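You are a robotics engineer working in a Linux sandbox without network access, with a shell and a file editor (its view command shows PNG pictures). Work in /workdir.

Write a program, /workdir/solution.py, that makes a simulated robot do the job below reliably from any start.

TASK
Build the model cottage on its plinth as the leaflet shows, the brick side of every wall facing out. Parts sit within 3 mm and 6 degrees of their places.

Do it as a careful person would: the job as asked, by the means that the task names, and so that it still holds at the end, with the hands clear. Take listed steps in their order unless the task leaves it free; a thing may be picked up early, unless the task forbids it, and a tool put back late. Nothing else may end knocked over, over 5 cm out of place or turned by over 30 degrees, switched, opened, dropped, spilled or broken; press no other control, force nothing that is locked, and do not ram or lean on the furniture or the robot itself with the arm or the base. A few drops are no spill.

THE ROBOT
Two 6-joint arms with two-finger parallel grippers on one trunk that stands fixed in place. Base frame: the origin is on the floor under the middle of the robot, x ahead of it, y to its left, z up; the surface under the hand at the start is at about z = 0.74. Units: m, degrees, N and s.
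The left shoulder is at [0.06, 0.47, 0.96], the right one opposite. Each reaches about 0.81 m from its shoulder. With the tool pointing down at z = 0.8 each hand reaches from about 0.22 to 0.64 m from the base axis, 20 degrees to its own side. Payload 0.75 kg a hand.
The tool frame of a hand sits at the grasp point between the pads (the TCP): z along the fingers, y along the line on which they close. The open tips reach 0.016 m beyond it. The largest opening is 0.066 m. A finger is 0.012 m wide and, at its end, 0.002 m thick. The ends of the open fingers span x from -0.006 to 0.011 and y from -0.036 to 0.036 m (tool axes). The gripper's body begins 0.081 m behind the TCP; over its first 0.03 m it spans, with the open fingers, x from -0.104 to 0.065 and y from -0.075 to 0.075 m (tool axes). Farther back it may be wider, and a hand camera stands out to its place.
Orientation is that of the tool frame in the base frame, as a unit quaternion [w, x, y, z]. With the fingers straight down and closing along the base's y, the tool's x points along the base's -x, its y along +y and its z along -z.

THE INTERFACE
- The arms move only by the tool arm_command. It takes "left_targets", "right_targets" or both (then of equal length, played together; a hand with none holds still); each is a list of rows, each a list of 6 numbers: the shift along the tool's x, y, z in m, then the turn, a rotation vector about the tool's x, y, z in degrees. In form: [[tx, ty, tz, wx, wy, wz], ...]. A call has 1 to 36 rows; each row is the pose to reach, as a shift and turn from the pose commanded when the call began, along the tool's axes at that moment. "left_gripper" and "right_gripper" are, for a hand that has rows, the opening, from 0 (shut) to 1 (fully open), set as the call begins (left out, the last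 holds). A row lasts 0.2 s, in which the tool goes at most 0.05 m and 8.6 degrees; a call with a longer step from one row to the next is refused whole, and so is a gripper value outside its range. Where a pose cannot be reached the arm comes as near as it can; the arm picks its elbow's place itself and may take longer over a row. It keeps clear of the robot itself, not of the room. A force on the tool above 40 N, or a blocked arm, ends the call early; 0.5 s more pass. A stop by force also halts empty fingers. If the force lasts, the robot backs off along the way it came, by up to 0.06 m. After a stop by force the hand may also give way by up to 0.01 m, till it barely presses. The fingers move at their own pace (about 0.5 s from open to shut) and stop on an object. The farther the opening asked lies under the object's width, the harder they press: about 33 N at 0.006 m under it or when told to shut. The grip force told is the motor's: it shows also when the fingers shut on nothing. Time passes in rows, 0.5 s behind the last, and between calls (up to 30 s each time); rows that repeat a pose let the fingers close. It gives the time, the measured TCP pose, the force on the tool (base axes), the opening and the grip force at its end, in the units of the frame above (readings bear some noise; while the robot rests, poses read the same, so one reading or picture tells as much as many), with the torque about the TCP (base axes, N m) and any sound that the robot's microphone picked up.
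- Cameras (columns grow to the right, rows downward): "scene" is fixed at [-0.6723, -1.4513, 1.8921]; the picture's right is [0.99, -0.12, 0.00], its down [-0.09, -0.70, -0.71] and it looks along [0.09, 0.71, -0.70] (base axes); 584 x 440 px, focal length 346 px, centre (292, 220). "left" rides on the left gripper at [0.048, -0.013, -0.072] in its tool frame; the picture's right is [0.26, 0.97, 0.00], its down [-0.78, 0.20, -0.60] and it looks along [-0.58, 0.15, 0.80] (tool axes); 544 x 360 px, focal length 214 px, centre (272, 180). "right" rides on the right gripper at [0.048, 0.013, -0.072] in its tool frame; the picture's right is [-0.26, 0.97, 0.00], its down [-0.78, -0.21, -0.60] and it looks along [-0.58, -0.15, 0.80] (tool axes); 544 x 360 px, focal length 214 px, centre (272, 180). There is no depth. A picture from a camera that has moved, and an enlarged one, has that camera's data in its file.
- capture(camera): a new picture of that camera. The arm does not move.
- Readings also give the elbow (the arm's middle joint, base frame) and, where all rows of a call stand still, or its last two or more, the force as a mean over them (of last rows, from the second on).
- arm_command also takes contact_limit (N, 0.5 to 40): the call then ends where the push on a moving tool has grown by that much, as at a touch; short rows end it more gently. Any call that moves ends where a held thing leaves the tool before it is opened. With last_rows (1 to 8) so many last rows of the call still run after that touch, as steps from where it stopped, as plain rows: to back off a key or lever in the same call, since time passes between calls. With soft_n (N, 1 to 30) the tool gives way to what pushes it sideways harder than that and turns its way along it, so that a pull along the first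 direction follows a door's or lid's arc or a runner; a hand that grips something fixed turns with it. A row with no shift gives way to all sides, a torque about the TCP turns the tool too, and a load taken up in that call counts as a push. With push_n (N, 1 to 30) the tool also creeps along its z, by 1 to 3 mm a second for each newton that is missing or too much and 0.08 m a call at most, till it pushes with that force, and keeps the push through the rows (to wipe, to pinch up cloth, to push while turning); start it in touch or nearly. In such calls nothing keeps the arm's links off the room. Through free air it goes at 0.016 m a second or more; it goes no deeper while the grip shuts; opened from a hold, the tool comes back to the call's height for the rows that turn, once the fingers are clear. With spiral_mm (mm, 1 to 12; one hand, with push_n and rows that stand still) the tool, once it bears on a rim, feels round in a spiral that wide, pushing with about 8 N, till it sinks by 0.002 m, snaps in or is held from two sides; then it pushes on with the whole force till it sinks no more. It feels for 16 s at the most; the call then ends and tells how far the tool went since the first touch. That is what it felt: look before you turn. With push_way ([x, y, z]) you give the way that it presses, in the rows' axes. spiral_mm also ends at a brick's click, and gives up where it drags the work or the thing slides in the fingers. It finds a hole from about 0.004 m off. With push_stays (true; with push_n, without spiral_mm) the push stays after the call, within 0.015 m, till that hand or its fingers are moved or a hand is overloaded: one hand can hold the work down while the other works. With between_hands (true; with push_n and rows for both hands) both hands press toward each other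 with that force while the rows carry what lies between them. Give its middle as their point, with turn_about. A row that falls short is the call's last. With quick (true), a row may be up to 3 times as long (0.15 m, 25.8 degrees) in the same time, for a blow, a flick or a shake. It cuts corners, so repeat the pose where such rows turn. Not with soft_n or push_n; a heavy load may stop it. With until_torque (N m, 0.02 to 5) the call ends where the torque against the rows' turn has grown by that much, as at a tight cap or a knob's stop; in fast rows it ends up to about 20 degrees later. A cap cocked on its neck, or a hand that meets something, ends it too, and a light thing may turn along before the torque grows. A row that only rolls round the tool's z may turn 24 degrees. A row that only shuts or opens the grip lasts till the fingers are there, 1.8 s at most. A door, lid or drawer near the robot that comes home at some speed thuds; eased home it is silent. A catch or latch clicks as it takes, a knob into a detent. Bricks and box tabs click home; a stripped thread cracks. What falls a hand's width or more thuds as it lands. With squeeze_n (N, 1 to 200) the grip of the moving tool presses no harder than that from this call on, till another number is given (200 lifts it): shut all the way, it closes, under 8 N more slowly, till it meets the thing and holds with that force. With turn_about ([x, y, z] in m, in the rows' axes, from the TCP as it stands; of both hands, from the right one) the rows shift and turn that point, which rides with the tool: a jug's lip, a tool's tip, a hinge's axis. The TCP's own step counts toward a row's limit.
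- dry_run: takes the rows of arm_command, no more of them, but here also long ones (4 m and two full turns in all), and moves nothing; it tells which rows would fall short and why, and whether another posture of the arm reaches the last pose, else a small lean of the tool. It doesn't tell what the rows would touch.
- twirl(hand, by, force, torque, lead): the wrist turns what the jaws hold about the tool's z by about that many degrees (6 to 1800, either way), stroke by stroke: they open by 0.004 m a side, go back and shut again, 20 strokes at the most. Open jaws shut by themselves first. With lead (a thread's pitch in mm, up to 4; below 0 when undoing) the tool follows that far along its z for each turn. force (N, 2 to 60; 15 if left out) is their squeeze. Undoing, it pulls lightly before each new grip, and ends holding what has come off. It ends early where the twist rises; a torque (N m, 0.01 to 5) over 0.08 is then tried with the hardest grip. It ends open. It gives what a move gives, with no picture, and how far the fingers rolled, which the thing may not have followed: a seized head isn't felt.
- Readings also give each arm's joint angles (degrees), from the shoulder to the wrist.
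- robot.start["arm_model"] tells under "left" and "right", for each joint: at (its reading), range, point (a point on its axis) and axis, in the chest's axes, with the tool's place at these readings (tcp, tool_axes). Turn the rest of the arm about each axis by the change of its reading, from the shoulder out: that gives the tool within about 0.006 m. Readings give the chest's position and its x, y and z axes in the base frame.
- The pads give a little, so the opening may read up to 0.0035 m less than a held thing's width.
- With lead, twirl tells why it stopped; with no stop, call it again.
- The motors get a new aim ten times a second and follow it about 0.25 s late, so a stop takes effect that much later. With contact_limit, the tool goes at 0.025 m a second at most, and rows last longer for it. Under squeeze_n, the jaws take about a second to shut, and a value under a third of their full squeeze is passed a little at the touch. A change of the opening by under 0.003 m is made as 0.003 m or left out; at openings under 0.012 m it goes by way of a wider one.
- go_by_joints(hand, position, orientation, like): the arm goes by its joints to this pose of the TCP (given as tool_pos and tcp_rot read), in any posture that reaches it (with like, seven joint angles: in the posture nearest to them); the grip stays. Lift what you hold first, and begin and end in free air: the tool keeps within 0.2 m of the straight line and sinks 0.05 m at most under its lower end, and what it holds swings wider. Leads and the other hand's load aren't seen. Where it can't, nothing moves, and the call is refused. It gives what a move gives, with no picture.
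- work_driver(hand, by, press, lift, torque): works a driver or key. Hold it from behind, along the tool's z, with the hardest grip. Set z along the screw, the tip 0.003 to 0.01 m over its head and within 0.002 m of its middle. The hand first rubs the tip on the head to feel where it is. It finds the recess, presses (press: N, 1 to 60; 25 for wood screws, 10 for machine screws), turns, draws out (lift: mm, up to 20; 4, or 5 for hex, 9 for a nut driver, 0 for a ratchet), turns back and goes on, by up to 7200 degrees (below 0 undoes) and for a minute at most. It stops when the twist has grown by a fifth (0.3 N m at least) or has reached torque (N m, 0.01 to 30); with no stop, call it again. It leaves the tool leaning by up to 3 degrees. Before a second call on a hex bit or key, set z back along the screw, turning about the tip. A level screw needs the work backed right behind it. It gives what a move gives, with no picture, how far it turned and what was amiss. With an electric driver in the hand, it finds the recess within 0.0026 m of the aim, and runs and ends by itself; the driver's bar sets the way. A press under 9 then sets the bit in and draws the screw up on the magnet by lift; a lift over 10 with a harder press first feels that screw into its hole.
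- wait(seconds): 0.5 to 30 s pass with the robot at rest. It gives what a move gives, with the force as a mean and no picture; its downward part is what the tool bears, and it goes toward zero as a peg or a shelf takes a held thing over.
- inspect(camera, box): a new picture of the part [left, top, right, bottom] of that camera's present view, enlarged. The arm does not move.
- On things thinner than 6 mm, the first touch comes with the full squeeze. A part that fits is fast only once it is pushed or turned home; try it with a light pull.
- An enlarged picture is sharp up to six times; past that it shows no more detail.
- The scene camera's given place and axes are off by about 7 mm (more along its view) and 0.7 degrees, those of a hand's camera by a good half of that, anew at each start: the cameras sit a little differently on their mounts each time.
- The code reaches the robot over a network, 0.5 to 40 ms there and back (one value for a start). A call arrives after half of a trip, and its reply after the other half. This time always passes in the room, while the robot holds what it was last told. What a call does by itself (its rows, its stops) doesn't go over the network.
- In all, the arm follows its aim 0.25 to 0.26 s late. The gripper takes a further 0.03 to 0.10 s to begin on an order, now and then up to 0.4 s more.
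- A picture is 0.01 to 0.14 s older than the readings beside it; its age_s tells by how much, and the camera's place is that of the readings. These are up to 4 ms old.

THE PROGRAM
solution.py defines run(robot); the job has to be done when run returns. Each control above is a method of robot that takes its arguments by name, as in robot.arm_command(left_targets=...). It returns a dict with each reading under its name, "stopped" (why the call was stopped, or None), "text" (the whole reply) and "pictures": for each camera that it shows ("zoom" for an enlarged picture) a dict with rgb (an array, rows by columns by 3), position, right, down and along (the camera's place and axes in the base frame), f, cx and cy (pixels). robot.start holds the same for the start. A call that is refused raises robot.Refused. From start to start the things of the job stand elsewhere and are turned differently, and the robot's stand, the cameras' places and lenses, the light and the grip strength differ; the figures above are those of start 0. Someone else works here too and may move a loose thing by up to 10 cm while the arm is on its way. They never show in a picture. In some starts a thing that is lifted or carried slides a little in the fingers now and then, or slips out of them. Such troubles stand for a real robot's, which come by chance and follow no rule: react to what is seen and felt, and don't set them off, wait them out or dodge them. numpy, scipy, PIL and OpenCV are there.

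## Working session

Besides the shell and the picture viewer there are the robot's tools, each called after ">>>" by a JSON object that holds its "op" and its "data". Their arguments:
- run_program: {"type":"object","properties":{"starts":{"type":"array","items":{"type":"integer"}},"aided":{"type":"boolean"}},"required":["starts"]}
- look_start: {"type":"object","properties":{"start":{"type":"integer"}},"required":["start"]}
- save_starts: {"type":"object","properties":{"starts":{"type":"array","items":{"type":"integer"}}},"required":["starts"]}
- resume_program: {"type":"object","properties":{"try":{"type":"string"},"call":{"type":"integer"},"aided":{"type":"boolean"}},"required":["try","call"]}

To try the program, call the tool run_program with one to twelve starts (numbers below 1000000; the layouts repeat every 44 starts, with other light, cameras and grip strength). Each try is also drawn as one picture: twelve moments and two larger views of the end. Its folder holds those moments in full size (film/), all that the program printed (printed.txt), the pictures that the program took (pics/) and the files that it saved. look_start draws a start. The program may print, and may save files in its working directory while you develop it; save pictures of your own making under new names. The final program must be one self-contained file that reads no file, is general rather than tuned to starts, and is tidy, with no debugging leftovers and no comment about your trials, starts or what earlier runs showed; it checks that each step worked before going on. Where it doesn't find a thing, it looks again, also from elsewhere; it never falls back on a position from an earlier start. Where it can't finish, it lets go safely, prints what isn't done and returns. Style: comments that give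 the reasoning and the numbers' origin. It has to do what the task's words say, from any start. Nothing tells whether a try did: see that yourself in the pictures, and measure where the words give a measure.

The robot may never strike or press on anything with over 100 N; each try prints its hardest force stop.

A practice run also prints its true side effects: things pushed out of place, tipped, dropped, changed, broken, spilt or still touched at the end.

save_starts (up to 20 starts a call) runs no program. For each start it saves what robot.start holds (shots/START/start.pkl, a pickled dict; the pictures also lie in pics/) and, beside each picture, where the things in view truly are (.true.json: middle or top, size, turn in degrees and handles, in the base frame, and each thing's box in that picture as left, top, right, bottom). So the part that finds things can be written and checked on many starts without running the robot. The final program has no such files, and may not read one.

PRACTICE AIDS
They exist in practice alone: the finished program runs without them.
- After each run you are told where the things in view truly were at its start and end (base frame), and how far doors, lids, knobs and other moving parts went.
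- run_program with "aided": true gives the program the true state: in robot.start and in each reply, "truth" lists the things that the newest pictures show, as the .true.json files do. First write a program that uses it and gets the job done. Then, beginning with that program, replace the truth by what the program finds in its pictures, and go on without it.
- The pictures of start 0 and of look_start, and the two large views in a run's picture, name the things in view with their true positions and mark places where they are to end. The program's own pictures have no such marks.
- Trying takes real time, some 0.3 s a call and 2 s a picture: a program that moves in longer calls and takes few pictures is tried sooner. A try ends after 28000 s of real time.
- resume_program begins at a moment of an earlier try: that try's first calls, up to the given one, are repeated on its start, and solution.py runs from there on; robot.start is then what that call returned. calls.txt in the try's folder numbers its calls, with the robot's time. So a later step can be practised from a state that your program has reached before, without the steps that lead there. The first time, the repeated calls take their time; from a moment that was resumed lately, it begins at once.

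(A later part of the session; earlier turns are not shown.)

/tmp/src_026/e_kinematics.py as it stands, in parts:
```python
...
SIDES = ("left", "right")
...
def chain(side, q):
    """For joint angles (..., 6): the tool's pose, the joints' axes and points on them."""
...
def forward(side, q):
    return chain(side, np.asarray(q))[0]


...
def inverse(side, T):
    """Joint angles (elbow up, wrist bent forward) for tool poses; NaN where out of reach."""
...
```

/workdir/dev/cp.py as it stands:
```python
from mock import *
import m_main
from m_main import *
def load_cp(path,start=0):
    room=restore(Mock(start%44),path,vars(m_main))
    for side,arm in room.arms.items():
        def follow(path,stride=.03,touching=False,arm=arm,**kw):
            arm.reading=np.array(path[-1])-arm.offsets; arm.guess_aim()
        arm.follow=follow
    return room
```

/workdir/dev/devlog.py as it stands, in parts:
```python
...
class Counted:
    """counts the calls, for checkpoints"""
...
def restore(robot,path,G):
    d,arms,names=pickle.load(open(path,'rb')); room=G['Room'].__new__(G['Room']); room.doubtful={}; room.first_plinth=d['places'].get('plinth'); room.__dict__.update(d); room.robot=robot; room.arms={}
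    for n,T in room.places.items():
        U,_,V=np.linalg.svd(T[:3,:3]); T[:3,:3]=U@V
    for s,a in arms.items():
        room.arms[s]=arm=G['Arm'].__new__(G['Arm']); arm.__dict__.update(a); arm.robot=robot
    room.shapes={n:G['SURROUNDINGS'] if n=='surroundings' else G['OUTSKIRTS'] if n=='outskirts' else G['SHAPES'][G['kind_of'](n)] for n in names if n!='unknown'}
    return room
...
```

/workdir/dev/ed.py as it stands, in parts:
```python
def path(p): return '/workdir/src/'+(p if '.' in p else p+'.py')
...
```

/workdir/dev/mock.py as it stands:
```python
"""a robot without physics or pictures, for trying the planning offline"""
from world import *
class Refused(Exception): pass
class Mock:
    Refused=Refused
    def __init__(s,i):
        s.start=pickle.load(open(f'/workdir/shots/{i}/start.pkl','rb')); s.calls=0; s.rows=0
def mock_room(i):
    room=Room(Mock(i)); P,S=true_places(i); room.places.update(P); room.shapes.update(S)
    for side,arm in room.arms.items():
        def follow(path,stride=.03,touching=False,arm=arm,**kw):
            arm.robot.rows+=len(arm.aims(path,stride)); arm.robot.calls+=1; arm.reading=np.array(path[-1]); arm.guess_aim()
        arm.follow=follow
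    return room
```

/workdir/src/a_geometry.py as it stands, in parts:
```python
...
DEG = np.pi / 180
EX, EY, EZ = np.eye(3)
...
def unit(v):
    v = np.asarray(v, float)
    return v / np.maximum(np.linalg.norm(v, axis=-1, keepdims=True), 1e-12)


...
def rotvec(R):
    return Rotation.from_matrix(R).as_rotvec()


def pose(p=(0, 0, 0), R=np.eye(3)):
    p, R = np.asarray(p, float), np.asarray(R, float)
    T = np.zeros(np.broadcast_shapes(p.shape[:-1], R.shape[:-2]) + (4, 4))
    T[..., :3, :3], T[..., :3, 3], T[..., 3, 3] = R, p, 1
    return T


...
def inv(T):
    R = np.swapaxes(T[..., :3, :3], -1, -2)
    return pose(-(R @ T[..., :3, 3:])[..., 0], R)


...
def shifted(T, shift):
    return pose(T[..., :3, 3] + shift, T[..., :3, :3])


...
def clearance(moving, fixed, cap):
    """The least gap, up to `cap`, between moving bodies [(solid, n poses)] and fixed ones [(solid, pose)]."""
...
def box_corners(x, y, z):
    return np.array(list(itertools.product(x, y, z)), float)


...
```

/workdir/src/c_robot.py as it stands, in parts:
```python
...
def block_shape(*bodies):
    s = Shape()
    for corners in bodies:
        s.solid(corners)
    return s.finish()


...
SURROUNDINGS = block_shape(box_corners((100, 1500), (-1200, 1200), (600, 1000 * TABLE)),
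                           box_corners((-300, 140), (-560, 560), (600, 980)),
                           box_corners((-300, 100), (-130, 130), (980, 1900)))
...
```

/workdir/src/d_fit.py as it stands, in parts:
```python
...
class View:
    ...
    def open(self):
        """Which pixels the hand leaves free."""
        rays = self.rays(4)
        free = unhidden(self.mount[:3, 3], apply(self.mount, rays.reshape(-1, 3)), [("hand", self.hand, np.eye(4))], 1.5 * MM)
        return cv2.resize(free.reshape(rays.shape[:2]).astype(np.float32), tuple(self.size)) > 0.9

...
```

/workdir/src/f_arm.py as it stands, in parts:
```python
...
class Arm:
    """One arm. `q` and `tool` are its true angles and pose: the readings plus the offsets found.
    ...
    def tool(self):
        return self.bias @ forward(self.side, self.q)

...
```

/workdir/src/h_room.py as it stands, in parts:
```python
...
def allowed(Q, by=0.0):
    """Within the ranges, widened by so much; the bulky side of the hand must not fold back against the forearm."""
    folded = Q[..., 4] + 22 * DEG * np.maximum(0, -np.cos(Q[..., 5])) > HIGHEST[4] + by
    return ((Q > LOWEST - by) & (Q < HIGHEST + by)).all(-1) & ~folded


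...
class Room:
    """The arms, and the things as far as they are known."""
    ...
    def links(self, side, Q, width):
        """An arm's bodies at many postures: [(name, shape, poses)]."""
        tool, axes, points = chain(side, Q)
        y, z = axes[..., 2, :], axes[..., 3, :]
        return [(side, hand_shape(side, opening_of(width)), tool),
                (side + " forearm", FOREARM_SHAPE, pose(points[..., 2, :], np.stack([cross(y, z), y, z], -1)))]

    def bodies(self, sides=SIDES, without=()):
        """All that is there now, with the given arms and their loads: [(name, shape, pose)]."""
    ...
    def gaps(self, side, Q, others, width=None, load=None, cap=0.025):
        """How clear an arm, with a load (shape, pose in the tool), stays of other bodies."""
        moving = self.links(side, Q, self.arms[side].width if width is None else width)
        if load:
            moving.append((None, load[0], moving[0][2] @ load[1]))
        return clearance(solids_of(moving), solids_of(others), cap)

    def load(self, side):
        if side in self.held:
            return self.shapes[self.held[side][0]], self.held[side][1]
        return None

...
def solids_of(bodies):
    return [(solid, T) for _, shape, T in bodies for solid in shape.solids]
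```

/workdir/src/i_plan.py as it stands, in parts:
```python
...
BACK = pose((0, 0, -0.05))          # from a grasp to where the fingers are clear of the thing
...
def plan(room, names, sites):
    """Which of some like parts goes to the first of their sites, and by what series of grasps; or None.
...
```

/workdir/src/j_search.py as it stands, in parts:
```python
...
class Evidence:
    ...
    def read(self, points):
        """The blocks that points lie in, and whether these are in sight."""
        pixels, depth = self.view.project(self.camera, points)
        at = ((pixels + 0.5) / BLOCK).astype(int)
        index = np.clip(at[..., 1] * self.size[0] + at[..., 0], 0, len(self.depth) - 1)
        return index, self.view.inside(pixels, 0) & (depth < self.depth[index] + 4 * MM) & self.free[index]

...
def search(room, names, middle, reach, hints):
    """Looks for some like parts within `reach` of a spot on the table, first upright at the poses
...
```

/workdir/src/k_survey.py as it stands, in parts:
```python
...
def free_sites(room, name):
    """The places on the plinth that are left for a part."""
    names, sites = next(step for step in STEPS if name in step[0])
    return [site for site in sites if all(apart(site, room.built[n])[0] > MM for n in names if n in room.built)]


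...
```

```bash
cd /workdir/dev; cat > u6.py <<'E'
from cp import *
for n in (247,252,298,303,305):
    room=load_cp(f'/workdir/runs/032_start108/cp/{n}.pkl',108)
    a=room.arms['left']; tool,axes,pts=chain('left',a.reading)
    print(n,'reading',a.reading/DEG,'aim',a.aim/DEG,'tcp',tool[:3,3]*1000,'z',tool[:3,2],'wrist',pts[3]*1000,'elbow',pts[2]*1000, 'gap',room.gaps('left',a.q[None],room.bodies(['right']))*1000)
room=load_cp(f'/workdir/runs/032_start108/cp/236.pkl',108)
n,s=plan(room,['pier 2'],free_sites(room,'pier 2'))
T=room.places['pier 2']@s[0][1]
for k in (1,.55,0):
    q=inverse('left',T@pose(k*BACK[:3,3])); tool,axes,pts=chain('left',q); print(q/DEG,tool[:3,3]*1000,pts[3]*1000,pts[2]*1000)
print(tool)
import pickle; st=pickle.load(open('/workdir/shots/20/start.pkl','rb')); print([(j['range']) for j in st['arm_model']['left']['joints']] if 'joints' in st['arm_model']['left'] else st['arm_model']['left'])
E
OMP_NUM_THREADS=1 python u6.py
```

```text
247 reading [-68.02  24.61 116.09  51.    34.99  74.5 ] aim [-64.94  32.26 110.89  53.17  32.55  74.49] tcp [298.61 116.64 803.53] z [ 0.5  -0.06 -0.86] wrist [198.15 127.74 975.82] elbow [ 127.02  303.95 1207.96] gap [5.51]
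252 reading [-95.34 -15.39 112.28  36.49  78.28  80.4 ] aim [-89.68 -12.85 114.13  36.14  70.82  81.99] tcp [ 148.17  163.43 1068.08] z [ 0.57 -0.16 -0.81] wrist [  34.36  195.57 1229.07] elbow [  62.07  492.11 1265.05] gap [-6.06]
298 reading [-68.7   26.7  111.7   46.02  40.92  81.2 ] aim [-65.57  33.23 108.87  50.81  35.91  77.54] tcp [300.05 113.37 803.74] z [ 0.5   0.02 -0.87] wrist [200.62 109.26 976.93] elbow [ 128.27  294.85 1201.26] gap [6.71]
303 reading [-90.89   1.43  91.91  31.61  89.82  94.7 ] aim [-87.34   0.15  97.77  31.79  81.74  93.36] tcp [ 159.16  111.23 1071.08] z [ 0.52  0.04 -0.85] wrist [  54.33  103.55 1240.94] elbow [  58.96  403.01 1258.42] gap [-11.73]
305 reading [-102.45    9.74   56.78   36.22  119.62  101.3 ] aim [-98.99   5.13  69.35  33.6  110.27  97.96] tcp [  84.78  106.24 1197.33] z [ 0.54  0.06 -0.84] wrist [ -22.89   94.47 1365.17] elbow [  36.42  363.15 1245.61] gap [-68.94]
[-66.6   23.67 116.24  46.33  35.17  73.86] [300.23 124.42 805.28] [206.23 132.11 981.36] [ 129.49  309.42 1210.86]
[-65.16  27.28 115.16  49.34  32.8   71.58] [310.82 123.55 785.44] [216.82 131.25 961.52] [ 139.99  297.19 1199.34]
[-63.46  31.79 113.41  53.2   30.28  68.67] [323.77 122.5  761.2 ] [229.76 130.19 937.28] [ 153.25  283.34 1183.63]
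[[ 0.88  0.02  0.47  0.32]
 [ 0.05 -1.   -0.04  0.12]
 [ 0.47  0.06 -0.88  0.76]
 [ 0.    0.    0.    1.  ]]
{'at': [52.09, 17.86, 0.0, 75.62, 0.05, 87.41, 51.99], 'range': [[-175.0, 175.0], [-104.0, 70.0], [0.0, 0.0], [2.0, 178.0], [-175.0, 175.0], [-105.0, 126.0], [-175.0, 175.0]], 'point': [[0.06, 0.47, -0.048], [0.06, 0.47, 0.0], [0.06, 0.47, 0.0], [0.1513, 0.3527, 0.2673], [0.274, 0.1952, 0.2552], [0.3353, 0.1164, 0.2491], [0.3343, 0.1177, 0.1443]], 'axis': [[0.0, 0.0, -1.0], [0.789, 0.6144, 0.0], [0.0, 0.0, 0.0], [0.789, 0.6144, 0.0], [-0.6133, 0.7875, 0.0607], [0.789, 0.6144, -0.0009], [0.0102, -0.0118, 0.9999]], 'slides': [False, False, False, False, False, False, False], 'tcp': [0.3334, 0.1188, 0.0494], 'tool_axes': [[-1.0, 0.0009, 0.0095], [0.001, 0.9999, 0.0117], [-0.0094, 0.0118, -0.9999]]}
```

```bash
cd /workdir; cp solution.py /tmp/sol_dev.py; cat > solution.py <<'E'
import sys; sys.path[:0]=['/workdir/dev','/workdir/src']
from m_main import *
import m_main
def run(robot):
    room=restore(Counted(robot,247),'/workdir/runs/032_start108/cp/247.pkl',vars(m_main))
    a=room.arms['left']
    for rows in ([[0,0,.01*k,0,0,0] for k in range(1,6)],[[0,0,-.01*k,0,0,0] for k in range(1,6)],[[.01*k,0,0,0,0,0] for k in range(1,6)],[[.01*k,0,.01*k,0,0,0] for k in range(1,6)]):
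        r=robot.dry_run(left_targets=rows); print({k:v for k,v in r.items() if k!='pictures'})
    r=robot.arm_command(left_targets=[[0,0,.005*k,0,0,0] for k in range(1,5)]); print(r['text'], r['stopped'], list(r))
E
```

```text
(no output)
```

>>> {"op": "resume_program", "data": {"try": "032_start108", "call": 247, "aided": true}}

```text
start 108: the program ran to its end; ended at 786 s after 5 calls; force stops 0; side effects: none; picture: runs/033_start108/film.png
truly, at the start (base frame, m): cottage plinth middle [0.435, 0.002, 0.753], turned -85.0 degrees; corner pier middle [0.476, 0.124, 0.772], turned 2.0 degrees; corner pier middle [0.374, 0.2, 0.794], turned -90.0 degrees; corner pier middle [0.361, 0.126, 0.752], turned -99.0 degrees; corner pier middle [0.567, 0.169, 0.783], turned -114.0 degrees; doorway wall middle [0.295, 0.333, 0.786], turned -90.0 degrees; weathered wall middle [0.36, 0.333, 0.786], turned -90.0 degrees; gable wall middle [0.435, 0.333, 0.81], turned -90.0 degrees; gable wall middle [0.51, 0.333, 0.81], turned -90.0 degrees; model door middle [0.351, -0.174, 0.79], turned -88.0 degrees; chimney stack middle [0.357, -0.344, 0.839], turned -88.0 degrees; model lamp post middle [0.354, -0.239, 0.799], turned -88.0 degrees; slate roof middle [0.499, -0.234, 0.784], turned -88.0 degrees; chimney pot middle [0.431, -0.356, 0.76], turned -88.0 degrees; roof parts board middle [0.439, -0.256, 0.753], turned -88.0 degrees; wall parts board middle [0.41, 0.285, 0.755], turned -90.0 degrees
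truly, at the end (base frame, m): cottage plinth middle [0.435, 0.002, 0.753], turned -85.0 degrees; corner pier middle [0.504, -0.057, 0.795], turned 95.0 degrees; corner pier middle [0.414, -0.065, 0.795], turned 3.0 degrees; corner pier middle [0.361, 0.126, 0.752], turned -99.0 degrees; corner pier middle [0.492, 0.072, 0.795], turned -176.0 degrees; doorway wall middle [0.295, 0.333, 0.786], turned -90.0 degrees; weathered wall middle [0.36, 0.333, 0.786], turned -90.0 degrees; gable wall middle [0.435, 0.333, 0.81], turned -90.0 degrees; gable wall middle [0.51, 0.333, 0.81], turned -90.0 degrees; model door middle [0.414, 0.022, 0.79], turned -85.0 degrees; chimney stack middle [0.455, -0.026, 0.84], turned -85.0 degrees; model lamp post middle [0.354, -0.239, 0.799], turned -88.0 degrees; slate roof middle [0.499, -0.234, 0.784], turned -88.0 degrees; roof parts board middle [0.439, -0.256, 0.753], turned -88.0 degrees; wall parts board middle [0.41, 0.285, 0.755], turned -90.0 degrees; cottage leaflet middle [0.708, 0.022, 0.873], turned -88.0 degrees
9, 0.006, 0.121], 'yaw': -90.0, 'tilt': 0, 'foot_top_z': [0.75, 0.871]}, {'name': 'model door', 'centre': [0.414, 0.022, 0.79], 'size': [0.032, 0.005, 0.068], 'yaw': -85.0, 'tilt': 0, 'foot_top_z': [0.756, 0.824]}, {'name': 'chimney stack', 'centre': [0.455, -0.026, 0.84], 'size': [0.022, 0.022, 0.178], 'yaw': -85.0, 'tilt': 0, 'foot_top_z': [0.751, 0.929]}, {'name': 'model lamp post', 'centre': [0.354, -0.239, 0.799], 'size': [0.017, 0.017, 0.097], 'yaw': -88.0, 'tilt': 0, 'foot_top_z': [0.751, 0.848]}, {'name': 'slate roof', 'centre': [0.499, -0.234, 0.784], 'size': [0.172, 0.136, 0.072], 'yaw': -88.0, 'tilt': 0, 'foot_top_z': [0.748, 0.82]}, {'name': 'chimney pot', 'centre': [0.431, -0.356, 0.76], 'size': [0.018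, 0.018, 0.024], 'yaw': -88.0, 'tilt': 0, 'foot_top_z': [0.748, 0.772]}, {'name': 'roof parts board', 'centre': [0.439, -0.256, 0.753], 'size': [0.25, 0.29, 0.026], 'yaw': -88.0, 'tilt': 0, 'foot_top_z': [0.74, 0.766]}, {'name': 'wall parts board', 'centre': [0.41, 0.285, 0.755], 'size': [0.25, 0.29, 0.03], 'yaw': -90.0, 'tilt': 0, 'foot_top_z': [0.74, 0.77]}]}
t: 786.0
left_tool_pos: [0.299, 0.1165, 0.8038]
left_tcp_rot: [0.019, 0.964, -0.034, 0.262]
left_ft_force: [-2.6, 4.5, 1.6]
left_wrist_torque: [-0.08, 0.01, -0.11]
left_width: 0.0413
left_gripper_force: 0.1
left_joint angles: [68.0, 24.6, 0.0, 116.0, -51.0, 35.0, -74.5]
left_elbow: [0.1271, 0.3041, 1.2079]
left hand out of reach, approached as far as the arm can: row 1 (row 1: the arm would meet the robot's body; short by 0.005 m and 0.0 degrees)
right_tool_pos: [0.508, -0.1436, 0.8909]
right_tcp_rot: [-0.156, -0.093, 0.825, 0.535]
right_ft_force: [-1.0, -0.2, 0.8]
right_wrist_torque: [-0.06, 0.01, -0.01]
right_width: 0.066
right_gripper_force: 0.2
right_joint angles: [16.7, 51.8, 0.0, 64.2, 67.4, 85.4, -16.5]
right_elbow: [0.3209, -0.3921, 1.099]
left joints allow a turn about the tool's z of: [0.0, -250.0]
chest position: [-0.0001, -0.0001, 0.9601]
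chest axes: [[1.0, 0.0, 0.0], [0.0, 1.0, 0.0], [0.0, 0.0, 1.0]] None ['stopped', 'text', 't', 'left_tool_pos', 'left_tcp_rot', 'left_ft_force', 'left_wrist_torque', 'left_width', 'left_gripper_force', 'left_joint angles', 'left_elbow', 'left hand out of reach, approached as far as the arm can', 'right_tool_pos', 'right_tcp_rot', 'right_ft_force', 'right_wrist_torque', 'right_width', 'right_gripper_force', 'right_joint angles', 'right_elbow', "left joints allow a turn about the tool's z of", 'chest position', 'chest axes', 'truth', 'pictures']
```

```bash
cd /workdir; python - <<'E'
import re
for l in open('runs/033_start108/printed.txt').read().split('\n')[:4]:
    print(l.split(", 'truth'")[0][:900]); print()
E
grep -l "out of reach" runs/0[23]*/log.txt | head
```

```text
{'stopped': None, 'text': "left hand would fall short: row 1, 2, 3, 4, 5 (row 1: the arm would meet the robot's body; short by 0.01 m and 0.0 degrees; no clear posture reaches the last pose from here; it does with the tool turned by [-8.0, 11.0, -6.0] degrees about the base axes)", 'left hand would fall short': "row 1, 2, 3, 4, 5 (row 1: the arm would meet the robot's body; short by 0.01 m and 0.0 degrees; no clear posture reaches the last pose from here; it does with the tool turned by [-8.0, 11.0, -6.0] degrees about the base axes)"

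{'stopped': None, 'text': 'every row is in reach', 'every row is in reach': ''

{'stopped': None, 'text': 'every row is in reach', 'every row is in reach': ''

{'stopped': None, 'text': "left hand would fall short: row 1, 2, 3, 4, 5 (row 1: the arm would meet the robot's body; short by 0.013 m and 0.0 degrees; another posture of the arm reaches the last pose)", 'left hand would fall short': "row 1, 2, 3, 4, 5 (row 1: the arm would meet the robot's body; short by 0.013 m and 0.0 degrees; another posture of the arm reaches the last pose)"
```

```bash
cd /workdir; cat > solution.py <<'E'
import sys; sys.path[:0]=['/workdir/dev','/workdir/src']
from m_main import *
import m_main,re,pickle
def run(robot):
    arms={s:Arm(robot,s) for s in SIDES}; out=[]
    rng=np.random.default_rng(1)
    while len(out)<500:
        side=SIDES[rng.integers(2)]; a=arms[side]
        T=pose(rng.uniform((.34,-.42,.76),(.46,.42,1.0)),Rotation.from_quat(rng.normal(size=4)).as_matrix())
        if T[2,2]>0.1: continue
        d=-EX if rng.random()<.6 else unit(np.array([-.3,0,-1]))
        if d[2]: T=shifted(T,np.array([-.06,0,.08]))
        line=shifted(T,np.arange(30)[:,None]*0.005*d); Q=inverse(side,line)
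        if not allowed(Q[:20]).all(): continue
        g=clearance(solids_of(Room.links(None,side,Q,.04)),solids_of([(None,SURROUNDINGS,np.eye(4))])[1:],0.1)
        if not(g[0]>0.03 and np.nanmin(g)<0.03): continue
        ok=allowed(Q,3*DEG); n=int(np.argmin(ok)) if not ok.all() else 30
        qs=[a.aim+(Q[0]-a.aim)*k/6 for k in range(1,6)]+list(Q[:n])
        local=inv(forward(side,a.aim))@forward(side,np.array(qs))
        try: r=robot.dry_run(**{side+'_targets':np.c_[local[:,:3,3],rotvec(local[:,:3,:3])/DEG].tolist()})
        except robot.Refused as e: continue
        m=re.search(r'\(row (\d+): ([^;]*);',r['text'])
        out.append((side,Q[:n],g[:n],(int(m.group(1))-6,m.group(2)) if m else None))
    pickle.dump(out,open('/workdir/dev/probe.pkl','wb'))
E
```

```text
(no output)
```

>>> {"op": "run_program", "data": {"starts": [0], "aided": true}}

```text
start 0: the program ran to its end; ended at 26 s after 500 calls; force stops 0; side effects: none; picture: runs/034_start0/film.png
truly, at the start (base frame, m): cottage plinth middle [0.441, -0.041, 0.753], turned -81.0 degrees; corner pier middle [0.471, 0.263, 0.791], turned -162.0 degrees; corner pier middle [0.374, 0.15, 0.794], turned -90.0 degrees; corner pier middle [0.446, 0.15, 0.794], turned -90.0 degrees; corner pier middle [0.573, 0.206, 0.783], turned 35.0 degrees; doorway wall middle [0.295, 0.283, 0.786], turned -90.0 degrees; weathered wall middle [0.36, 0.283, 0.786], turned -90.0 degrees; gable wall middle [0.435, 0.283, 0.81], turned -90.0 degrees; gable wall middle [0.51, 0.283, 0.81], turned -90.0 degrees; model door middle [0.316, -0.219, 0.79], turned -91.0 degrees; chimney stack middle [0.312, -0.388, 0.839], turned -91.0 degrees; model lamp post middle [0.314, -0.284, 0.799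], turned -91.0 degrees; slate roof middle [0.459, -0.286, 0.784], turned -91.0 degrees; chimney pot middle [0.385, -0.405, 0.76], turned -91.0 degrees; wall parts board middle [0.41, 0.235, 0.755], turned -90.0 degrees; roof parts board middle [0.399, -0.305, 0.753], turned -91.0 degrees
truly, at the end (base frame, m): cottage plinth middle [0.441, -0.041, 0.753], turned -81.0 degrees; corner pier middle [0.471, 0.263, 0.791], turned -162.0 degrees; corner pier middle [0.374, 0.15, 0.794], turned -90.0 degrees; corner pier middle [0.446, 0.15, 0.794], turned -90.0 degrees; corner pier middle [0.573, 0.206, 0.783], turned 35.0 degrees; doorway wall middle [0.295, 0.283, 0.786], turned -90.0 degrees; weathered wall middle [0.36, 0.283, 0.786], turned -90.0 degrees; gable wall middle [0.435, 0.283, 0.81], turned -90.0 degrees; gable wall middle [0.51, 0.283, 0.81], turned -90.0 degrees; model door middle [0.316, -0.219, 0.79], turned -91.0 degrees; chimney stack middle [0.312, -0.388, 0.839], turned -91.0 degrees; model lamp post middle [0.314, -0.284, 0.799], turned -91.0 degrees; slate roof middle [0.459, -0.286, 0.784], turned -91.0 degrees; chimney pot middle [0.385, -0.405, 0.76], turned -91.0 degrees; wall parts board middle [0.41, 0.235, 0.755], turned -90.0 degrees; roof parts board middle [0.399, -0.305, 0.753], turned -91.0 degrees
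```

```bash
cd /workdir/dev; cat > u7.py <<'E'
from cp import *
import collections
out=pickle.load(open('probe.pkl','rb'))
print(collections.Counter((o[3][1],o[3][0]>0) if o[3] else None for o in out))
rows=[]
for side,Q,g,m in out:
    if m and m[0]>0 and 'body' in m[1]:
        k=m[0]; tool,_,p=chain(side,Q[k]); rows.append((g[k]*1000,*(tool[:3,3]*1000),*tool[:3,2],*tool[:3,0],*(p[3]*1000)))
rows=np.array(rows); print(len(rows)); print(np.percentile(rows[:,0],[0,5,25,50,75,90,95,100]))
print(rows[np.argsort(-rows[:,0])[:25]])
free=[g.min()*1000 for s,Q,g,m in out if not m]; print(np.percentile(free,[0,5,25,50,75,100]))
E
OMP_NUM_THREADS=1 python u7.py
```

```text
Counter({None: 244, ("the arm would meet the robot's body", True): 108, ('joint 6 at its end (1 is at the shoulder)', False): 84, ('the arm would meet the other arm', False): 27, ('joint 4 at its end (1 is at the shoulder)', False): 15, ("the arm can't take that pose from this posture", False): 9, ('joint 2 at its end (1 is at the shoulder)', False): 6, ('the arm is stretched', False): 5, ('joint 5 at its end (1 is at the shoulder)', False): 1, ('the arm would meet the other arm', True): 1})
108
[-52.47 -28.28  -7.22  11.74  25.03  31.51  32.65  34.65]
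[[  34.65  265.93 -273.19  781.94   -0.12    0.87   -0.48    0.83    0.35    0.44  289.86 -447.2   877.07]
 [  34.61  246.02  262.62  736.12   -0.08    0.3    -0.95   -0.38   -0.89   -0.25  261.03  202.2   925.92]
 [  34.54  248.2  -102.53  773.34   -0.27    0.86   -0.43    0.84    0.43    0.33  301.27 -274.87  859.28]
 [  33.63  247.57   74.37  793.96   -0.05    0.87   -0.5     0.24    0.49    0.84  258.5   -98.68  893.13]
 [  33.15  221.92  302.9   840.42   -0.45   -0.88   -0.13    0.89   -0.46    0.04  312.4   479.05  866.61]
 [  32.69  256.52  341.33  815.02    0.08    0.92   -0.38   -0.44    0.38    0.81  240.23  157.49  891.41]
 [  32.57  213.64 -317.28  847.35   -0.19    0.98    0.02   -0.87   -0.18    0.45  252.07 -513.27  844.19]
 [  32.48  231.3   170.17  801.78   -0.24   -0.81   -0.53    0.62   -0.55    0.56  278.48  332.83  907.68]
 [  32.37  245.2   404.99  811.81   -0.17    0.83   -0.54    0.68    0.49    0.55  278.25  239.7   918.99]
 [  32.23  246.13  348.27  797.59   -0.29   -0.91   -0.29    0.95   -0.31    0.    305.02  529.88  856.34]
 [  31.62  279.73  111.16  845.28   -0.03   -0.97   -0.23    0.91   -0.12    0.4   285.6   305.26  892.07]
 [  31.46  258.85 -255.84  810.51    0.11    0.98   -0.16    0.05    0.16    0.99  236.12 -451.7   842.5 ]
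 [  31.36  250.53 -274.75  774.5     0.14   -0.51   -0.85   -0.71   -0.65    0.27  222.67 -173.31  944.31]
 [  31.2   270.78 -122.7   857.56   -0.01   -0.95   -0.3     0.77   -0.2     0.6   273.54   67.8   917.59]
 [  31.02  241.33  163.87  778.43    0.09   -0.97   -0.21   -0.95   -0.15    0.28  222.6   358.46  819.45]
 [  30.96  239.91 -255.2   769.8    -0.09   -0.36   -0.93   -0.02   -0.93    0.36  258.75 -183.29  955.21]
 [  30.95  204.94   51.89  848.07   -0.35   -0.16   -0.92   -0.8    -0.45    0.39  275.33   83.52 1032.31]
 [  30.87  282.   -128.08  835.65    0.31    0.75   -0.58    0.47    0.4     0.79  219.12 -278.89  950.56]
 [  30.22  214.22 -286.32  811.76   -0.35   -0.81   -0.47   -0.46    0.59   -0.67  285.02 -124.43  904.91]
 [  29.87  226.06  348.31  765.28   -0.17   -0.78   -0.6    -0.95    0.3    -0.12  259.95  503.77  886.04]
 [  29.84  240.75 -412.64  760.76    0.1    -0.94   -0.33   -0.78    0.13   -0.62  221.36 -224.84  826.01]
 [  29.51  217.99  304.86  837.69   -0.21    0.85   -0.48   -0.71    0.21    0.67  259.12  134.81  934.08]
 [  28.84  272.87  106.91  879.4     0.17   -0.94   -0.31    0.59   -0.16    0.79  239.85  293.83  941.61]
 [  28.07  300.38 -320.55  806.71    0.22   -0.69   -0.69    0.85   -0.22    0.48  256.95 -182.96  944.85]
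 [  27.47  253.07  405.88  777.23    0.09    0.37   -0.92   -0.1    -0.92   -0.38  235.83  331.08  961.64]]
[-94.3  -46.89 -19.3    0.54  19.66  54.41]
```

```bash
cd /workdir/dev; cat > u7.py <<'E'
from cp import *
out=pickle.load(open('probe.pkl','rb'))
hit=[(s,Q[m[0]]) for s,Q,g,m in out if m and m[0]>0 and 'body' in m[1]]
free=[(s,Q[-1]) for s,Q,g,m in out if not m]
def gaps(L,shape):
    return np.concatenate([clearance(solids_of(Room.links(None,side,np.array([q for s,q in L if s==side]),.066)),solids_of([(None,shape,np.eye(4))]),0.1) for side in SIDES])*1000
for xf in (140,160,175):
  for zt in (860,880,900,920,940):
    sh=block_shape(box_corners((-300,xf),(-560,560),(600,zt)))
    print(xf,zt,np.percentile(gaps(hit,sh),[0,5,25,50,75,95,100]).round(),np.percentile(gaps(free,sh),[0,5,25]).round())
E
OMP_NUM_THREADS=1 python u7.py
```

```text
140 860 [-10.  -4.  15.  25.  31.  35.  36.] [-18.   3.  29.]
140 880 [-24. -14.  12.  23.  31.  34.  35.] [-22.  -6.  21.]
140 900 [-42. -21.   7.  19.  30.  34.  35.] [-34. -12.  13.]
140 920 [-30. -24.   3.  17.  28.  34.  35.] [-54. -17.   6.]
140 940 [-45. -28.  -2.  14.  26.  33.  35.] [-74. -22.  -3.]
160 860 [-28. -15.  -3.   6.  12.  15.  17.] [-23.  -6.  18.]
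160 880 [-35. -27.  -4.   4.  11.  14.  15.] [-33. -17.   7.]
160 900 [-46. -29.  -8.   1.  11.  14.  15.] [-45. -19.  -1.]
160 920 [-48. -33.  -9.  -1.   8.  14.  15.] [-45. -24.  -7.]
160 940 [-58. -37. -12.  -3.   6.  13.  15.] [-45. -33. -11.]
175 860 [-37. -24. -11.  -4.  -2.   0.   2.] [-35. -12.   9.]
175 880 [-45. -35. -14.  -5.  -3.  -0.   0.] [-45. -19.  -1.]
175 900 [-52. -40. -15.  -5.  -3.  -0.   0.] [-48. -23.  -7.]
175 920 [-53. -42. -16.  -6.  -3.  -0.   0.] [-50. -31. -13.]
175 940 [-53. -43. -16.  -6.  -3.  -1.   0.] [-50. -39. -17.]
```

```bash
cd /workdir; sed -n 140,293p src/c_kit.py
```

```text
        s.patch(panel((-x, x), -3, (0, 72)), -EY, "mortar", lambda p: within(p[0], p[2], gaps))
        for u, z in gaps:
            s.outline(panel(u, -3.3, z), -EY, -BRICKIER, skip=(0, 2))
    add_bricks(s, 52.5, (0, 8), gaps + [((-x, x), (72, 80))])
    return s.finish()


def gable_shape():
    s = Shape(5)
    x, eaves, apex = 38.5, 54.5, 121
    head = [(eaves, 72), (eaves, 74), (0, apex), (-eaves, 74), (-eaves, 72)]
    s.solid(box_corners((-x, x), (-3, 3), (0, 72)))
    s.solid([(u, y, z) for u, z in head for y in (-3, 3)])
    add_slab(s, [(-x, 0), (x, 0), (x, 72)] + head + [(-x, 72)], 32.5, 0)

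    def half(z):
        return min(eaves, (apex - z) * eaves / 47)

    s.patch(panel((-eaves, eaves), 3, (72, apex)), EY, "mortar", lambda p: abs(p[0]) < half(p[2]))
    add_bricks(s, 32.5, (0, 8), [add_window(s, 0)])
    add_bricks(s, half, (8, 13), [])
    return s.finish()


def door_shape():
    s = Shape(3)
    s.box((-16, 16), (-2.5, 2.5), (-10, 58), "green")
    for x, z in itertools.product(((-9.8, -2), (2, 9.8)), ((5, 22), (28, 49.5))):
        s.outline(panel(x, -2.8, z), -EY, BRIGHTER, fine=True)
    s.outline(circle(10.5, 25, -3.5, 1.4, 6)[:, [0, 2, 1]], -EY, WARMER, fine=True)
    return s.finish()


def stack_shape():
    s = Shape(4)
    s.box((-10.5, 10.5), (-10.5, 10.5), (0, 153))
    s.patch(level((-10.3, 10.3), (-10.3, 10.3), 153), EZ, "mortar")
    for turn in QUARTERS:
        add_courses(s, (-10.3, 10.3), -10.3, 17, turn)
    add_tenon(s, 16)
    s.turned((153, 161.5), (3.8, 3.8), "tenon", rims=(0,))
    s.turned((161.5, 163), (3.8, 2.4), "tenon", rims=(1,))
    return s.finish()


def lamp_shape():
    s = Shape(3)
    for z, radius, material, rims in (
            ((-15, 0), (4.4, 4.4), "black", (0,)), ((0, 12), (7.8, 7.8), "black", (0,)),
            ((12, 18.5), (7.8, 4), "black", ()), ((18.5, 58.5), (4, 4), "black", ()),
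            ((58.5, 74), (6.5, 6.5), "plaster", (0,)), ((74, 75.5), (8.5, 8.5), "black", (0,)),
            ((75.5, 82), (8.5, 1.5), "black", (0,))):
        s.turned(z, radius, material, rims)
    return s.finish()


def pot_shape():
    s = Shape(2)
    s.turned((0, 4.5), (9, 9), "clay", (0,))
    s.turned((4.5, 20), (8, 8), "clay", ())
    s.turned((20, 24), (9, 9), "clay", (0, 1))
    s.outline(circle(0, 0, 24, 4.4, 16), EZ, -BRIGHTER)
    s.outline(circle(0, 0, 0, 5.4, 16), -EZ, -BRIGHTER)
    s.patch(level((-9, 9), (-9, 9), 24), EZ, "clay", lambda p: 5 < np.hypot(p[0], p[1]) < 9)
    return s.finish()


ROOF_APEX = 56.5      # of the underside, above the lower edge of the eaves


def roof_shape():
    """Origin: in the middle between the lower edges of the eaves."""
    s = Shape(6)
    half, hole, eaves, lip, thick, crest, fin = 86, (17.5, 42.5), 65, (68, 4), 6.5, 72, 5
    slope = ROOF_APEX / eaves
    up, hole_edge = unit([0, slope, 1]), ROOF_APEX + thick - 12.5 * slope
    for sign in (-1, 1):
        def section(y, x):
            return np.array([(x, y, ROOF_APEX - y * slope), (x, eaves, 0), (x, *lip),
                             (x, y, ROOF_APEX + thick - y * slope)]) * [1, sign, 1]

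        for y, x in ((0, (-half, hole[0])), (0, (hole[1], half)), (12.5, hole)):
            s.solid(np.r_[section(y, x[0]), section(y, x[1])])
        s.creases(section(0, -sign * half), (2 * half * sign, 0, 0), skip=(3,))
        s.patch(np.r_[section(8, -half)[2:], section(8, half)[:1:-1]], up * [1, sign, 1], "slate",
                lambda p: not (hole[0] < p[0] < hole[1] and abs(p[1]) < 13))
        s.patch(np.r_[section(0, -half)[:2], section(0, half)[1::-1]], -up * [1, sign, 1], "black")
        foot = ROOF_APEX + thick - fin * slope
        rim = np.array([(hole[0], fin, foot), (hole[0], 12.5, hole_edge), (hole[1], 12.5, hole_edge), (hole[1], fin, foot)])
        s.outline(rim * [1, sign, 1], up * [1, sign, 1], ANY, skip=(3,))
        for x in ((-half, hole[0]), (hole[1], half)):
            s.edge((x[0], sign * fin, foot), (x[1], sign * fin, foot), sign * EY, side=EZ, tone=WARMER)
            if sign > 0:
                ridge = [(fin, foot), (fin, crest - 2.4), (fin - 2.2, crest), (2.2 - fin, crest), (-fin, crest - 2.4), (-fin, foot)]
                s.solid([(u, y, z) for u in x for y, z in ridge])
                s.creases([(x[0], y, z) for y, z in ridge], (x[1] - x[0], 0, 0), skip=(5,), material="clay")
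    return s.finish()


def board_shape(rails):
    """Origin: on the table under the middle. Rails: x, y, height, and the holes in them."""
    s = Shape(9)
    s.box((-125, 125), (-145, 145), (0, 8), "wood", ends=(1,))
    for x, y, height, holes in rails:
        s.box(x, y, (8, height), "wood", ends=(1,))
        for u, v, a, b in holes:
            s.outline(level((u - a, u + a), (v - b, v + b), height), EZ, -BRIGHTER)
    return s.finish()


def leaflet_shape():
    """A card that leans back by 30 degrees, and the room of its stand. Origin: under the middle of its lower edge."""
    s = Shape(10)
    card = np.array([(-212, 0, 2), (212, 0, 2), (212, 151, 264), (-212, 151, 264)])
    s.outline(card, (0, -262, 151), ANY)
    s.solid(np.r_[card, box_corners((-212, 212), (200,), (0, 264))])
    # It is white, which looks like table or cobbles; its pictures show all the rest.
    s.finish().shows = np.where(np.isin(MATERIALS, ("table", "cobble")), 1, 0.1)
    return s


PIER_RACK = [(85, y) for y in (-108, -36, 36, 108)]
WALL_RACK = {"doorway wall": -115, "weathered wall": -50, "first gable": 25, "second gable": 100}
SHAPES = {
    "plinth": plinth_shape(), "pier": pier_shape(), "doorway wall": wall_shape(True),
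    "weathered wall": wall_shape(False), "gable": gable_shape(), "door": door_shape(), "stack": stack_shape(),
    "lamp post": lamp_shape(), "pot": pot_shape(), "roof": roof_shape(), "leaflet": leaflet_shape(),
    "wall board": board_shape([((68, 102), (-130, 130), 26, [(x, y, 11, 11) for x, y in PIER_RACK])] + [
        ((-117, 21), (y - 12, y + 12), 30, [(-48, y, 41 if "gable" in name else 61, 5.5)]) for name, y in WALL_RACK.items()]),
    "roof board": board_shape([((-119, 119), (-102, -68), 26, [(-85, -85, 17.7, 4.2)])])}


def site(x, y, yaw=0, z=0):
    return upright(x * MM, y * MM, z * MM, yaw * DEG)


# Where the parts are kept on the two boards. The piers may be anywhere round the wall board.
RACKS = {"wall board": {name: site(-48, y, 0, 10) for name, y in WALL_RACK.items()},
         "roof board": {"door": site(-85, -85, 0, 26), "stack": site(85, -85, 0, 26), "lamp post": site(-20, -85, 0, 26),
                        "pot": site(100, -12, 0, 8), "roof": site(-20, 60, 0, 8)}}
# The leaflet's steps: the parts of a step, and their places on the plinth. Like parts may swap.
# Door and stack are one step there; the door comes first, as the stack would be in the hand's way.
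# For the same reason the back piers come before the front ones.
STEPS = [
    (["door"], [site(*DOOR_SLOT)]),
    (["stack"], [site(*STACK_SOCKET)]),
    ([f"pier {k + 1}" for k in range(4)], [site(*PIER_SOCKETS[k], 90 * k) for k in (2, 3, 1, 0)]),
    (["first gable", "second gable"], [site(-65, 19, -90), site(65, 19, 90)]),
    (["doorway wall"], [site(0, -26)]),
    (["weathered wall"], [site(0, 64, 180)]),
    (["roof"], [site(0, 19, 0, 121 - ROOF_APEX)]),
    (["lamp post"], [site(*LAMP_HOLE)]),
    (["pot"], [site(*STACK_SOCKET, 0, 153)])]
NAMES = [name for names, _ in STEPS for name in names]
```

View /workdir/runs/032_start99/fits/013.jpg

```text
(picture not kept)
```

```bash
cd /workdir/runs; d=032_start99; awk '/holding roof/{f=1} f{print} /TROUBLE/{if(f) exit}' $d/log.txt | cut -c1-200; grep "judge roof\|plan roof" $d/log.txt | tail -4 | cut -c1-200;  d=032_start102; awk '/holding pot/{f=1} f{print} /TROUBLE/{if(f) exit}' $d/log.txt | cut -c1-200;  grep "judge pot\|plan pot" $d/log.txt | tail -4| cut -c1-200
```

```text
[2950  548] checkpoint 493 holding roof
[2988  552]   fit80 roof [('r', 0.71, 60), ('l', 0.69, 187)] {'plinth': 0.69, 'stack': 0.62, 'second ': 0.87} moved [-0.23  0.32  0.45  0.71 -0.89 -0.76]
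[2988  552]    doubt 1.65 rivals 0
[3006  555]   fit81 roof [('r', 0.71, 60), ('1', 0.68, 187), ('l', 0.67, 219)] {'plinth': 0.7, 'stack': 0.64, 'second ': 0.82} moved [-0.13  0.39  0.35  0.71 -0.54 -1.07]
[3006  555]    doubt 1.05 rivals 0
[3025  558]   fit82 roof [('r', 0.72, 60), ('1', 0.78, 99), ('1', 0.67, 207), ('l', 0.63, 112)] {'plinth': 0.7, 'stack': 0.65, 'second ': 0.82} moved [-0.31  0.28  0.11  0.11  0.45 -1.92]
[3025  558]    doubt 0.72 rivals 0
[3025  558] hover roof lean [-0.16 -3.18  0.  ] [-0.31  0.43  0.23  1.67  2.12 -2.36]
[3030  558]   line up [ 0.04  0.44 -1.92]
[3032  558]   press None 40 [ 0.04  0.13 -0.27 -0.49 -0.3  -0.68] [8.4 9.  0.2]
[3036  558]   press None 37 [-0.19  0.45 -0.11 -1.99 -1.32 -4.31] [-5.  -5.3 -0.9]
[3041  559]   fit83 roof [('r', 0.72, 55), ('l', 0.67, 140)] {'plinth': 0.79, 'stack': 0.43, 'second ': 0.9} moved [ 0.78 -0.18 -0.21 -0.89  0.05  0.9 ]
[3041  560]    doubt 0.52 rivals 0
[3041  560]   entered [-4.3  -5.72 -3.45]
[3053  561]   fit84 roof [('r', 0.73, 61), ('l', 0.68, 111)] {'plinth': 0.76, 'stack': 0.63, 'second ': 0.92} moved [-1.07  0.16 -0.15  0.64  0.75  1.04]
[3053  561]    doubt 1.47 rivals 0
[3069  563]   fit85 roof [('r', 0.71, 60), ('1', 0.59, 55), ('l', 0.71, 165)] {'plinth': 0.71, 'stack': 0.63, 'second ': 0.85} moved [-0.5   0.22  0.73  1.38  1.95 -0.31]
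[3069  563]    doubt 0.84 rivals 0
[3092  572]   fit86 roof [('r', 0.7, 60), ('1', 0.56, 109), ('1', 0.67, 165), ('l', 0.66, 174)] {'plinth': 0.71, 'stack': 0.61, 'second ': 0.8} moved [-0.24 -0.    0.33  0.83  2.07 -0.86]
[3092  572]    doubt 0.63 rivals 0
[3092  572] hover roof lean [-0.83 -4.3  -0.  ] [0.05 0.3  0.36 1.94 1.32 1.6 ]
[3101  572]   line up [-0.57  0.53  0.36]
[3102  572]   press None 40 [ 0.07 -0.02 -0.1  -0.12  0.92  1.97] [ 7.7  9.  -0.3]
[3105  572]   press None 37 [-0.22  0.2  -0.31 -0.31 -0.71 -6.01] [ 5.   5.4 -0.1]
[3110  573]   fit87 roof [('r', 0.73, 53), ('l', 0.6, 160)] {'plinth': 0.78, 'stack': 0.42, 'second ': 0.0} moved [ 0.35  0.21 -0.41 -0.17 -0.07 -1.  ]
[3110  573]    doubt 0.53 rivals 0
[3110  573]   entered [-1.28 -5.05 -6.8 ]
[3121  574]   fit88 roof [('r', 0.72, 60), ('l', 0.69, 176)] {'plinth': 0.78, 'stack': 0.64, 'second ': 0.74} moved [-0.28 -0.66  0.22 -0.53 -1.45  1.11]
[3121  574]    doubt 1.4 rivals 0
[3135  577]   fit89 roof [('r', 0.71, 60), ('1', 0.66, 163), ('l', 0.64, 115)] {'plinth': 0.73, 'stack': 0.62, 'second ': 0.77} moved [-0.64 -0.23 -0.13 -0.07  0.46  1.92]
[3135  577]    doubt 0.66 rivals 0
[3153  581]   fit90 roof [('r', 0.71, 60), ('1', 0.66, 174), ('1', 0.6, 112), ('l', 0.61, 125)] {'plinth': 0.69, 'stack': 0.63, 'second ': 0.76} moved [-0.43 -0.37  0.09 -0.14  0.44  1.94]
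[3153  581]    doubt 0.54 rivals 0
[3153  581] hover roof lean [-1.12 -6.08  0.  ] [-0.39 -0.53  0.04  2.2   5.06  2.6 ]
[3160  581]   line up [-0.8  -0.8  -3.78]
[3162  581]   line up [0.44 0.41 1.53]
[3165  581]   press None 40 [-0.11  0.22  0.24 -0.6  -0.35 -3.33] [5.4 5.3 0.3]
[3167  581]   press None 37 [-0.15 -0.27 -0.08  0.3  -1.44 -0.81] [ 3.9  3.5 -1.8]
[3170  582]   fit91 roof [('r', 0.69, 56), ('l', 0.7, 190)] {'plinth': 0.68, 'stack': 0.35, 'second ': 0.4} moved [ 0.83 -0.01  0.15  0.61  0.7   0.06]
[3170  582]    doubt 0.5 rivals 0
[3170  582]   entered [-0.95 -8.99 -1.33]
[3189  584]   fit92 roof [('r', 0.7, 60), ('l', 0.68, 228)] {'plinth': 0.83, 'stack': 0.64, 'second ': 0.76} moved [-0.98  0.24  0.29  0.74 -2.79  0.06]
[3189  584]    doubt 1.33 rivals 0
[3201  587]   fit93 roof [('r', 0.7, 60), ('1', 0.62, 220), ('l', 0.63, 151)] {'plinth': 0.81, 'stack': 0.65, 'second ': 0.84} moved [-0.81 -0.44 -0.02 -0.35 -0.39 -1.4 ]
[3201  587]    doubt 0.65 rivals 0
[3218  590]   fit94 roof [('r', 0.7, 60), ('1', 0.61, 206), ('1', 0.62, 151), ('l', 0.68, 44)] {'plinth': 0.7, 'stack': 0.66, 'second ': 0.84} moved [-0.86 -0.22  0.37 -0.61  0.16 -1.48]
[3218  590]    doubt 0.61 rivals 0
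[3218  590] hover roof lean [-0.45 -1.45  0.  ] [-0.58 -0.38  0.74  1.44  1.97  1.85]
[3223  590]   line up [-0.91 -0.59 -2.06]
[3227  590]   line up [ 0.06 -0.01 -0.82]
[3230  590]   press None 40 [-0.05 -0.01 -0.17 -0.04 -0.65 -3.8 ] [1.5 1.6 1.1]
[3232  590]   press None 37 [-0.04 -0.04  0.25 -0.15 -0.23  0.25] [-4.8 -4.2 -1.1]
[3236  591]   fit95 roof [('r', 0.69, 60), ('l', 0.63, 153)] {'plinth': 0.71, 'stack': 0.58, 'second ': 0.94} moved [ 0.18  0.85 -0.07  0.24 -3.88  1.43]
[3236  591]    doubt 0.34 rivals 0
[3236  591]   entered [ 2.55 -7.27  1.67]
[3245  592]   fit96 roof [('r', 0.71, 60), ('l', 0.78, 43)] {'plinth': 0.7, 'stack': 0.69, 'second ': 0.85} moved [ 0.19 -0.81  0.01  1.47  1.43 -0.71]
[3246  592]    doubt 2.12 rivals 0
[3257  595]   fit97 roof [('r', 0.7, 60), ('1', 0.65, 42), ('l', 0.67, 175)] {'plinth': 0.67, 'stack': 0.66, 'second ': 0.79} moved [-0.04 -0.84 -0.37 -0.09  3.44  0.06]
[3257  595]    doubt 0.7 rivals 0
[3271  599]   fit98 roof [('r', 0.7, 60), ('1', 0.61, 42), ('1', 0.66, 175), ('l', 0.63, 151)] {'plinth': 0.69, 'stack': 0.63, 'second ': 0.81} moved [ 0.02 -0.91 -0.39 -0.04  4.13 -0.37]
[3272  599]    doubt 0.55 rivals 0
[3272  599] hover roof lean [-0.3  -2.21  0.  ] [ 0.03 -0.93 -0.37 -0.24  5.84  1.63]
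[3277  599]   line up [-0.68 -0.74 -2.77]
[3280  599]   line up [ 0.3   0.16 -1.68]
[3281  599]   press None 40 [ 0.12  0.13 -0.05  0.03  0.3   0.33] [7.5 8.5 0.8]
[3285  599]   press None 37 [ 0.21 -0.22 -0.29  1.24  0.01  2.34] [5.2 7.6 5. ]
[3287  600]   fit99 roof [('r', 0.71, 60), ('l', 0.63, 158)] {'plinth': 0.72, 'stack': 0.57, 'second ': 0.0} moved [-1.91  0.63  0.24 -1.09 -3.74 -0.21]
[3287  600]    doubt 0.34 rivals 0
[3287  600]   entered [-0.51 -2.84  2.43]
[3294  600]   press None 21 [ 0.77 -0.92 -0.13  0.76  0.51 13.48] [6.  8.  4.4]
[3294  600] seat 0.0 [ 0.77 -0.92 -0.13  0.76  0.51 34.98] [6.  8.  4.4]
[3322  612]   fit100 roof [('r', 0.51, 113), ('l', 0.33, 166)] {'plinth': 0.71, 'stack': 0.39, 'second ': 0.0, 'first g': 0.0} moved [-1.79  3.41 -0.26  0.85 -2.55 -0.56]
[3371  644]   fit101 roof [('r', 0.73, 152), ('l', 0.61, 187)] {'plinth': 0.73, 'stack': 0.66, 'second ': 0.0, 'first g': 0.0} moved [-18.61   4.59  -0.37  -5.49 -13.89  27.91]
[3371  644]    doubt 0.5 rivals 0
[3371  644] judge roof False [-18.61   4.6   -0.3   -3.85 -14.53  27.91]
[3422  654]   fit102 roof [('1', 0.71, 219), ('1', 0.7, 205), ('1', 0.57, 213)] {'plinth': 0.71, 'stack': 0.66, 'second ': 0.64, 'first g': 0.55} moved [-0.19 -0.18 -0.12  0.46  0.67  0.43]
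[3422  654] judge roof False [-18.79   4.43  -0.38  -3.28 -14.14  28.32]
[3422  654] TROUBLE the roof does not sit right
[3422  654] judge roof False [-18.79   4.43  -0.38  -3.28 -14.14  28.32]
[3472  664] judge roof False [-18.81   4.6   -0.43  -3.68 -14.12  28.3 ]
[3595  700] plan roof [('left', array([-8.,  0., 68.]), array([ 0.5 ,  0.  , -0.87]))]
[3652  712] judge roof True [ 0.14  0.1   0.01 -0.78  1.34 -0.58]
[3135  567] checkpoint 534 holding pot
[3157  571]   fit86 pot [('r', 0.75, 80), ('l', 0.74, 56)] {'plinth': 0.73, 'stack': 0.65, 'roof': 0.68, 'first g': 0.0} moved [ 0.51 -0.23  0.14 -0.68  2.7   0.9 ]
[3157  571]    doubt 0.34 rivals 0
[3157  571] hover pot lean [-0.   -1.89  0.  ] [ 0.7  -0.31  0.4   0.72  5.07 -0.04]
[3163  571]   line up [-0.13 -0.42 -0.3 ]
[3166  571]   press None 4 [ 0.02  0.11  0.04  0.06  0.6  -3.7 ] [5.2 6.  9.8]
[3172  571]   press None 1 [-0.02  0.12  0.03 -0.37 -0.12 -0.06] [7.5 7.7 1.7]
[3175  572]   fit87 pot [('r', 0.78, 69), ('l', 0.84, 67)] {'plinth': 0.74, 'stack': 0.58, 'roof': 0.66, 'first g': 0.0} moved [ 0.17 -0.01 -0.27 -0.46  1.28  0.75]
[3175  572]    doubt 0.5 rivals 0
[3175  572]   entered [-2.    4.38  0.55]
[3175  572] seat 0.0 [ 0.04 -0.08 -0.34 -2.05  4.38  1.54] [7.5 7.7 1.7]
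[3187  575]   fit88 pot [('r', 0.78, 89), ('l', 0.86, 91)] {'plinth': 0.77, 'roof': 0.7, 'stack': 0.58, 'first g': 0.0} moved [ 0.46  0.32 -0.11 -1.84  3.42  1.38]
[3187  575]    doubt 0.74 rivals 0
[3187  575] judge pot False [ 0.46  0.32  0.01 -0.57 -1.73  1.38]
[3212  577]   fit89 pot [('1', 0.81, 91), ('1', 0.93, 48), ('1', 0.82, 87)] {'plinth': 0.75, 'roof': 0.72, 'stack': 0.59} moved [ 0.37 -0.02  0.16  0.2  -0.06  0.07]
[3213  577] judge pot False [ 0.83  0.31  0.22 -1.31 -1.65  1.44]
[3213  577] TROUBLE the pot does not sit right
[3213  577] judge pot False [ 0.83  0.31  0.22 -1.31 -1.65  1.44]
[3264  590] judge pot False [ 0.44  0.7   0.34 -1.12 -2.17  1.3 ]
[3385  605] plan pot [('right', array([ 0.,  0., 13.]), array([-0.5 ,  0.  , -0.87]))]
[3448  612] judge pot True [ 0.79  0.12  0.1  -1.53 -0.73  0.67]
```

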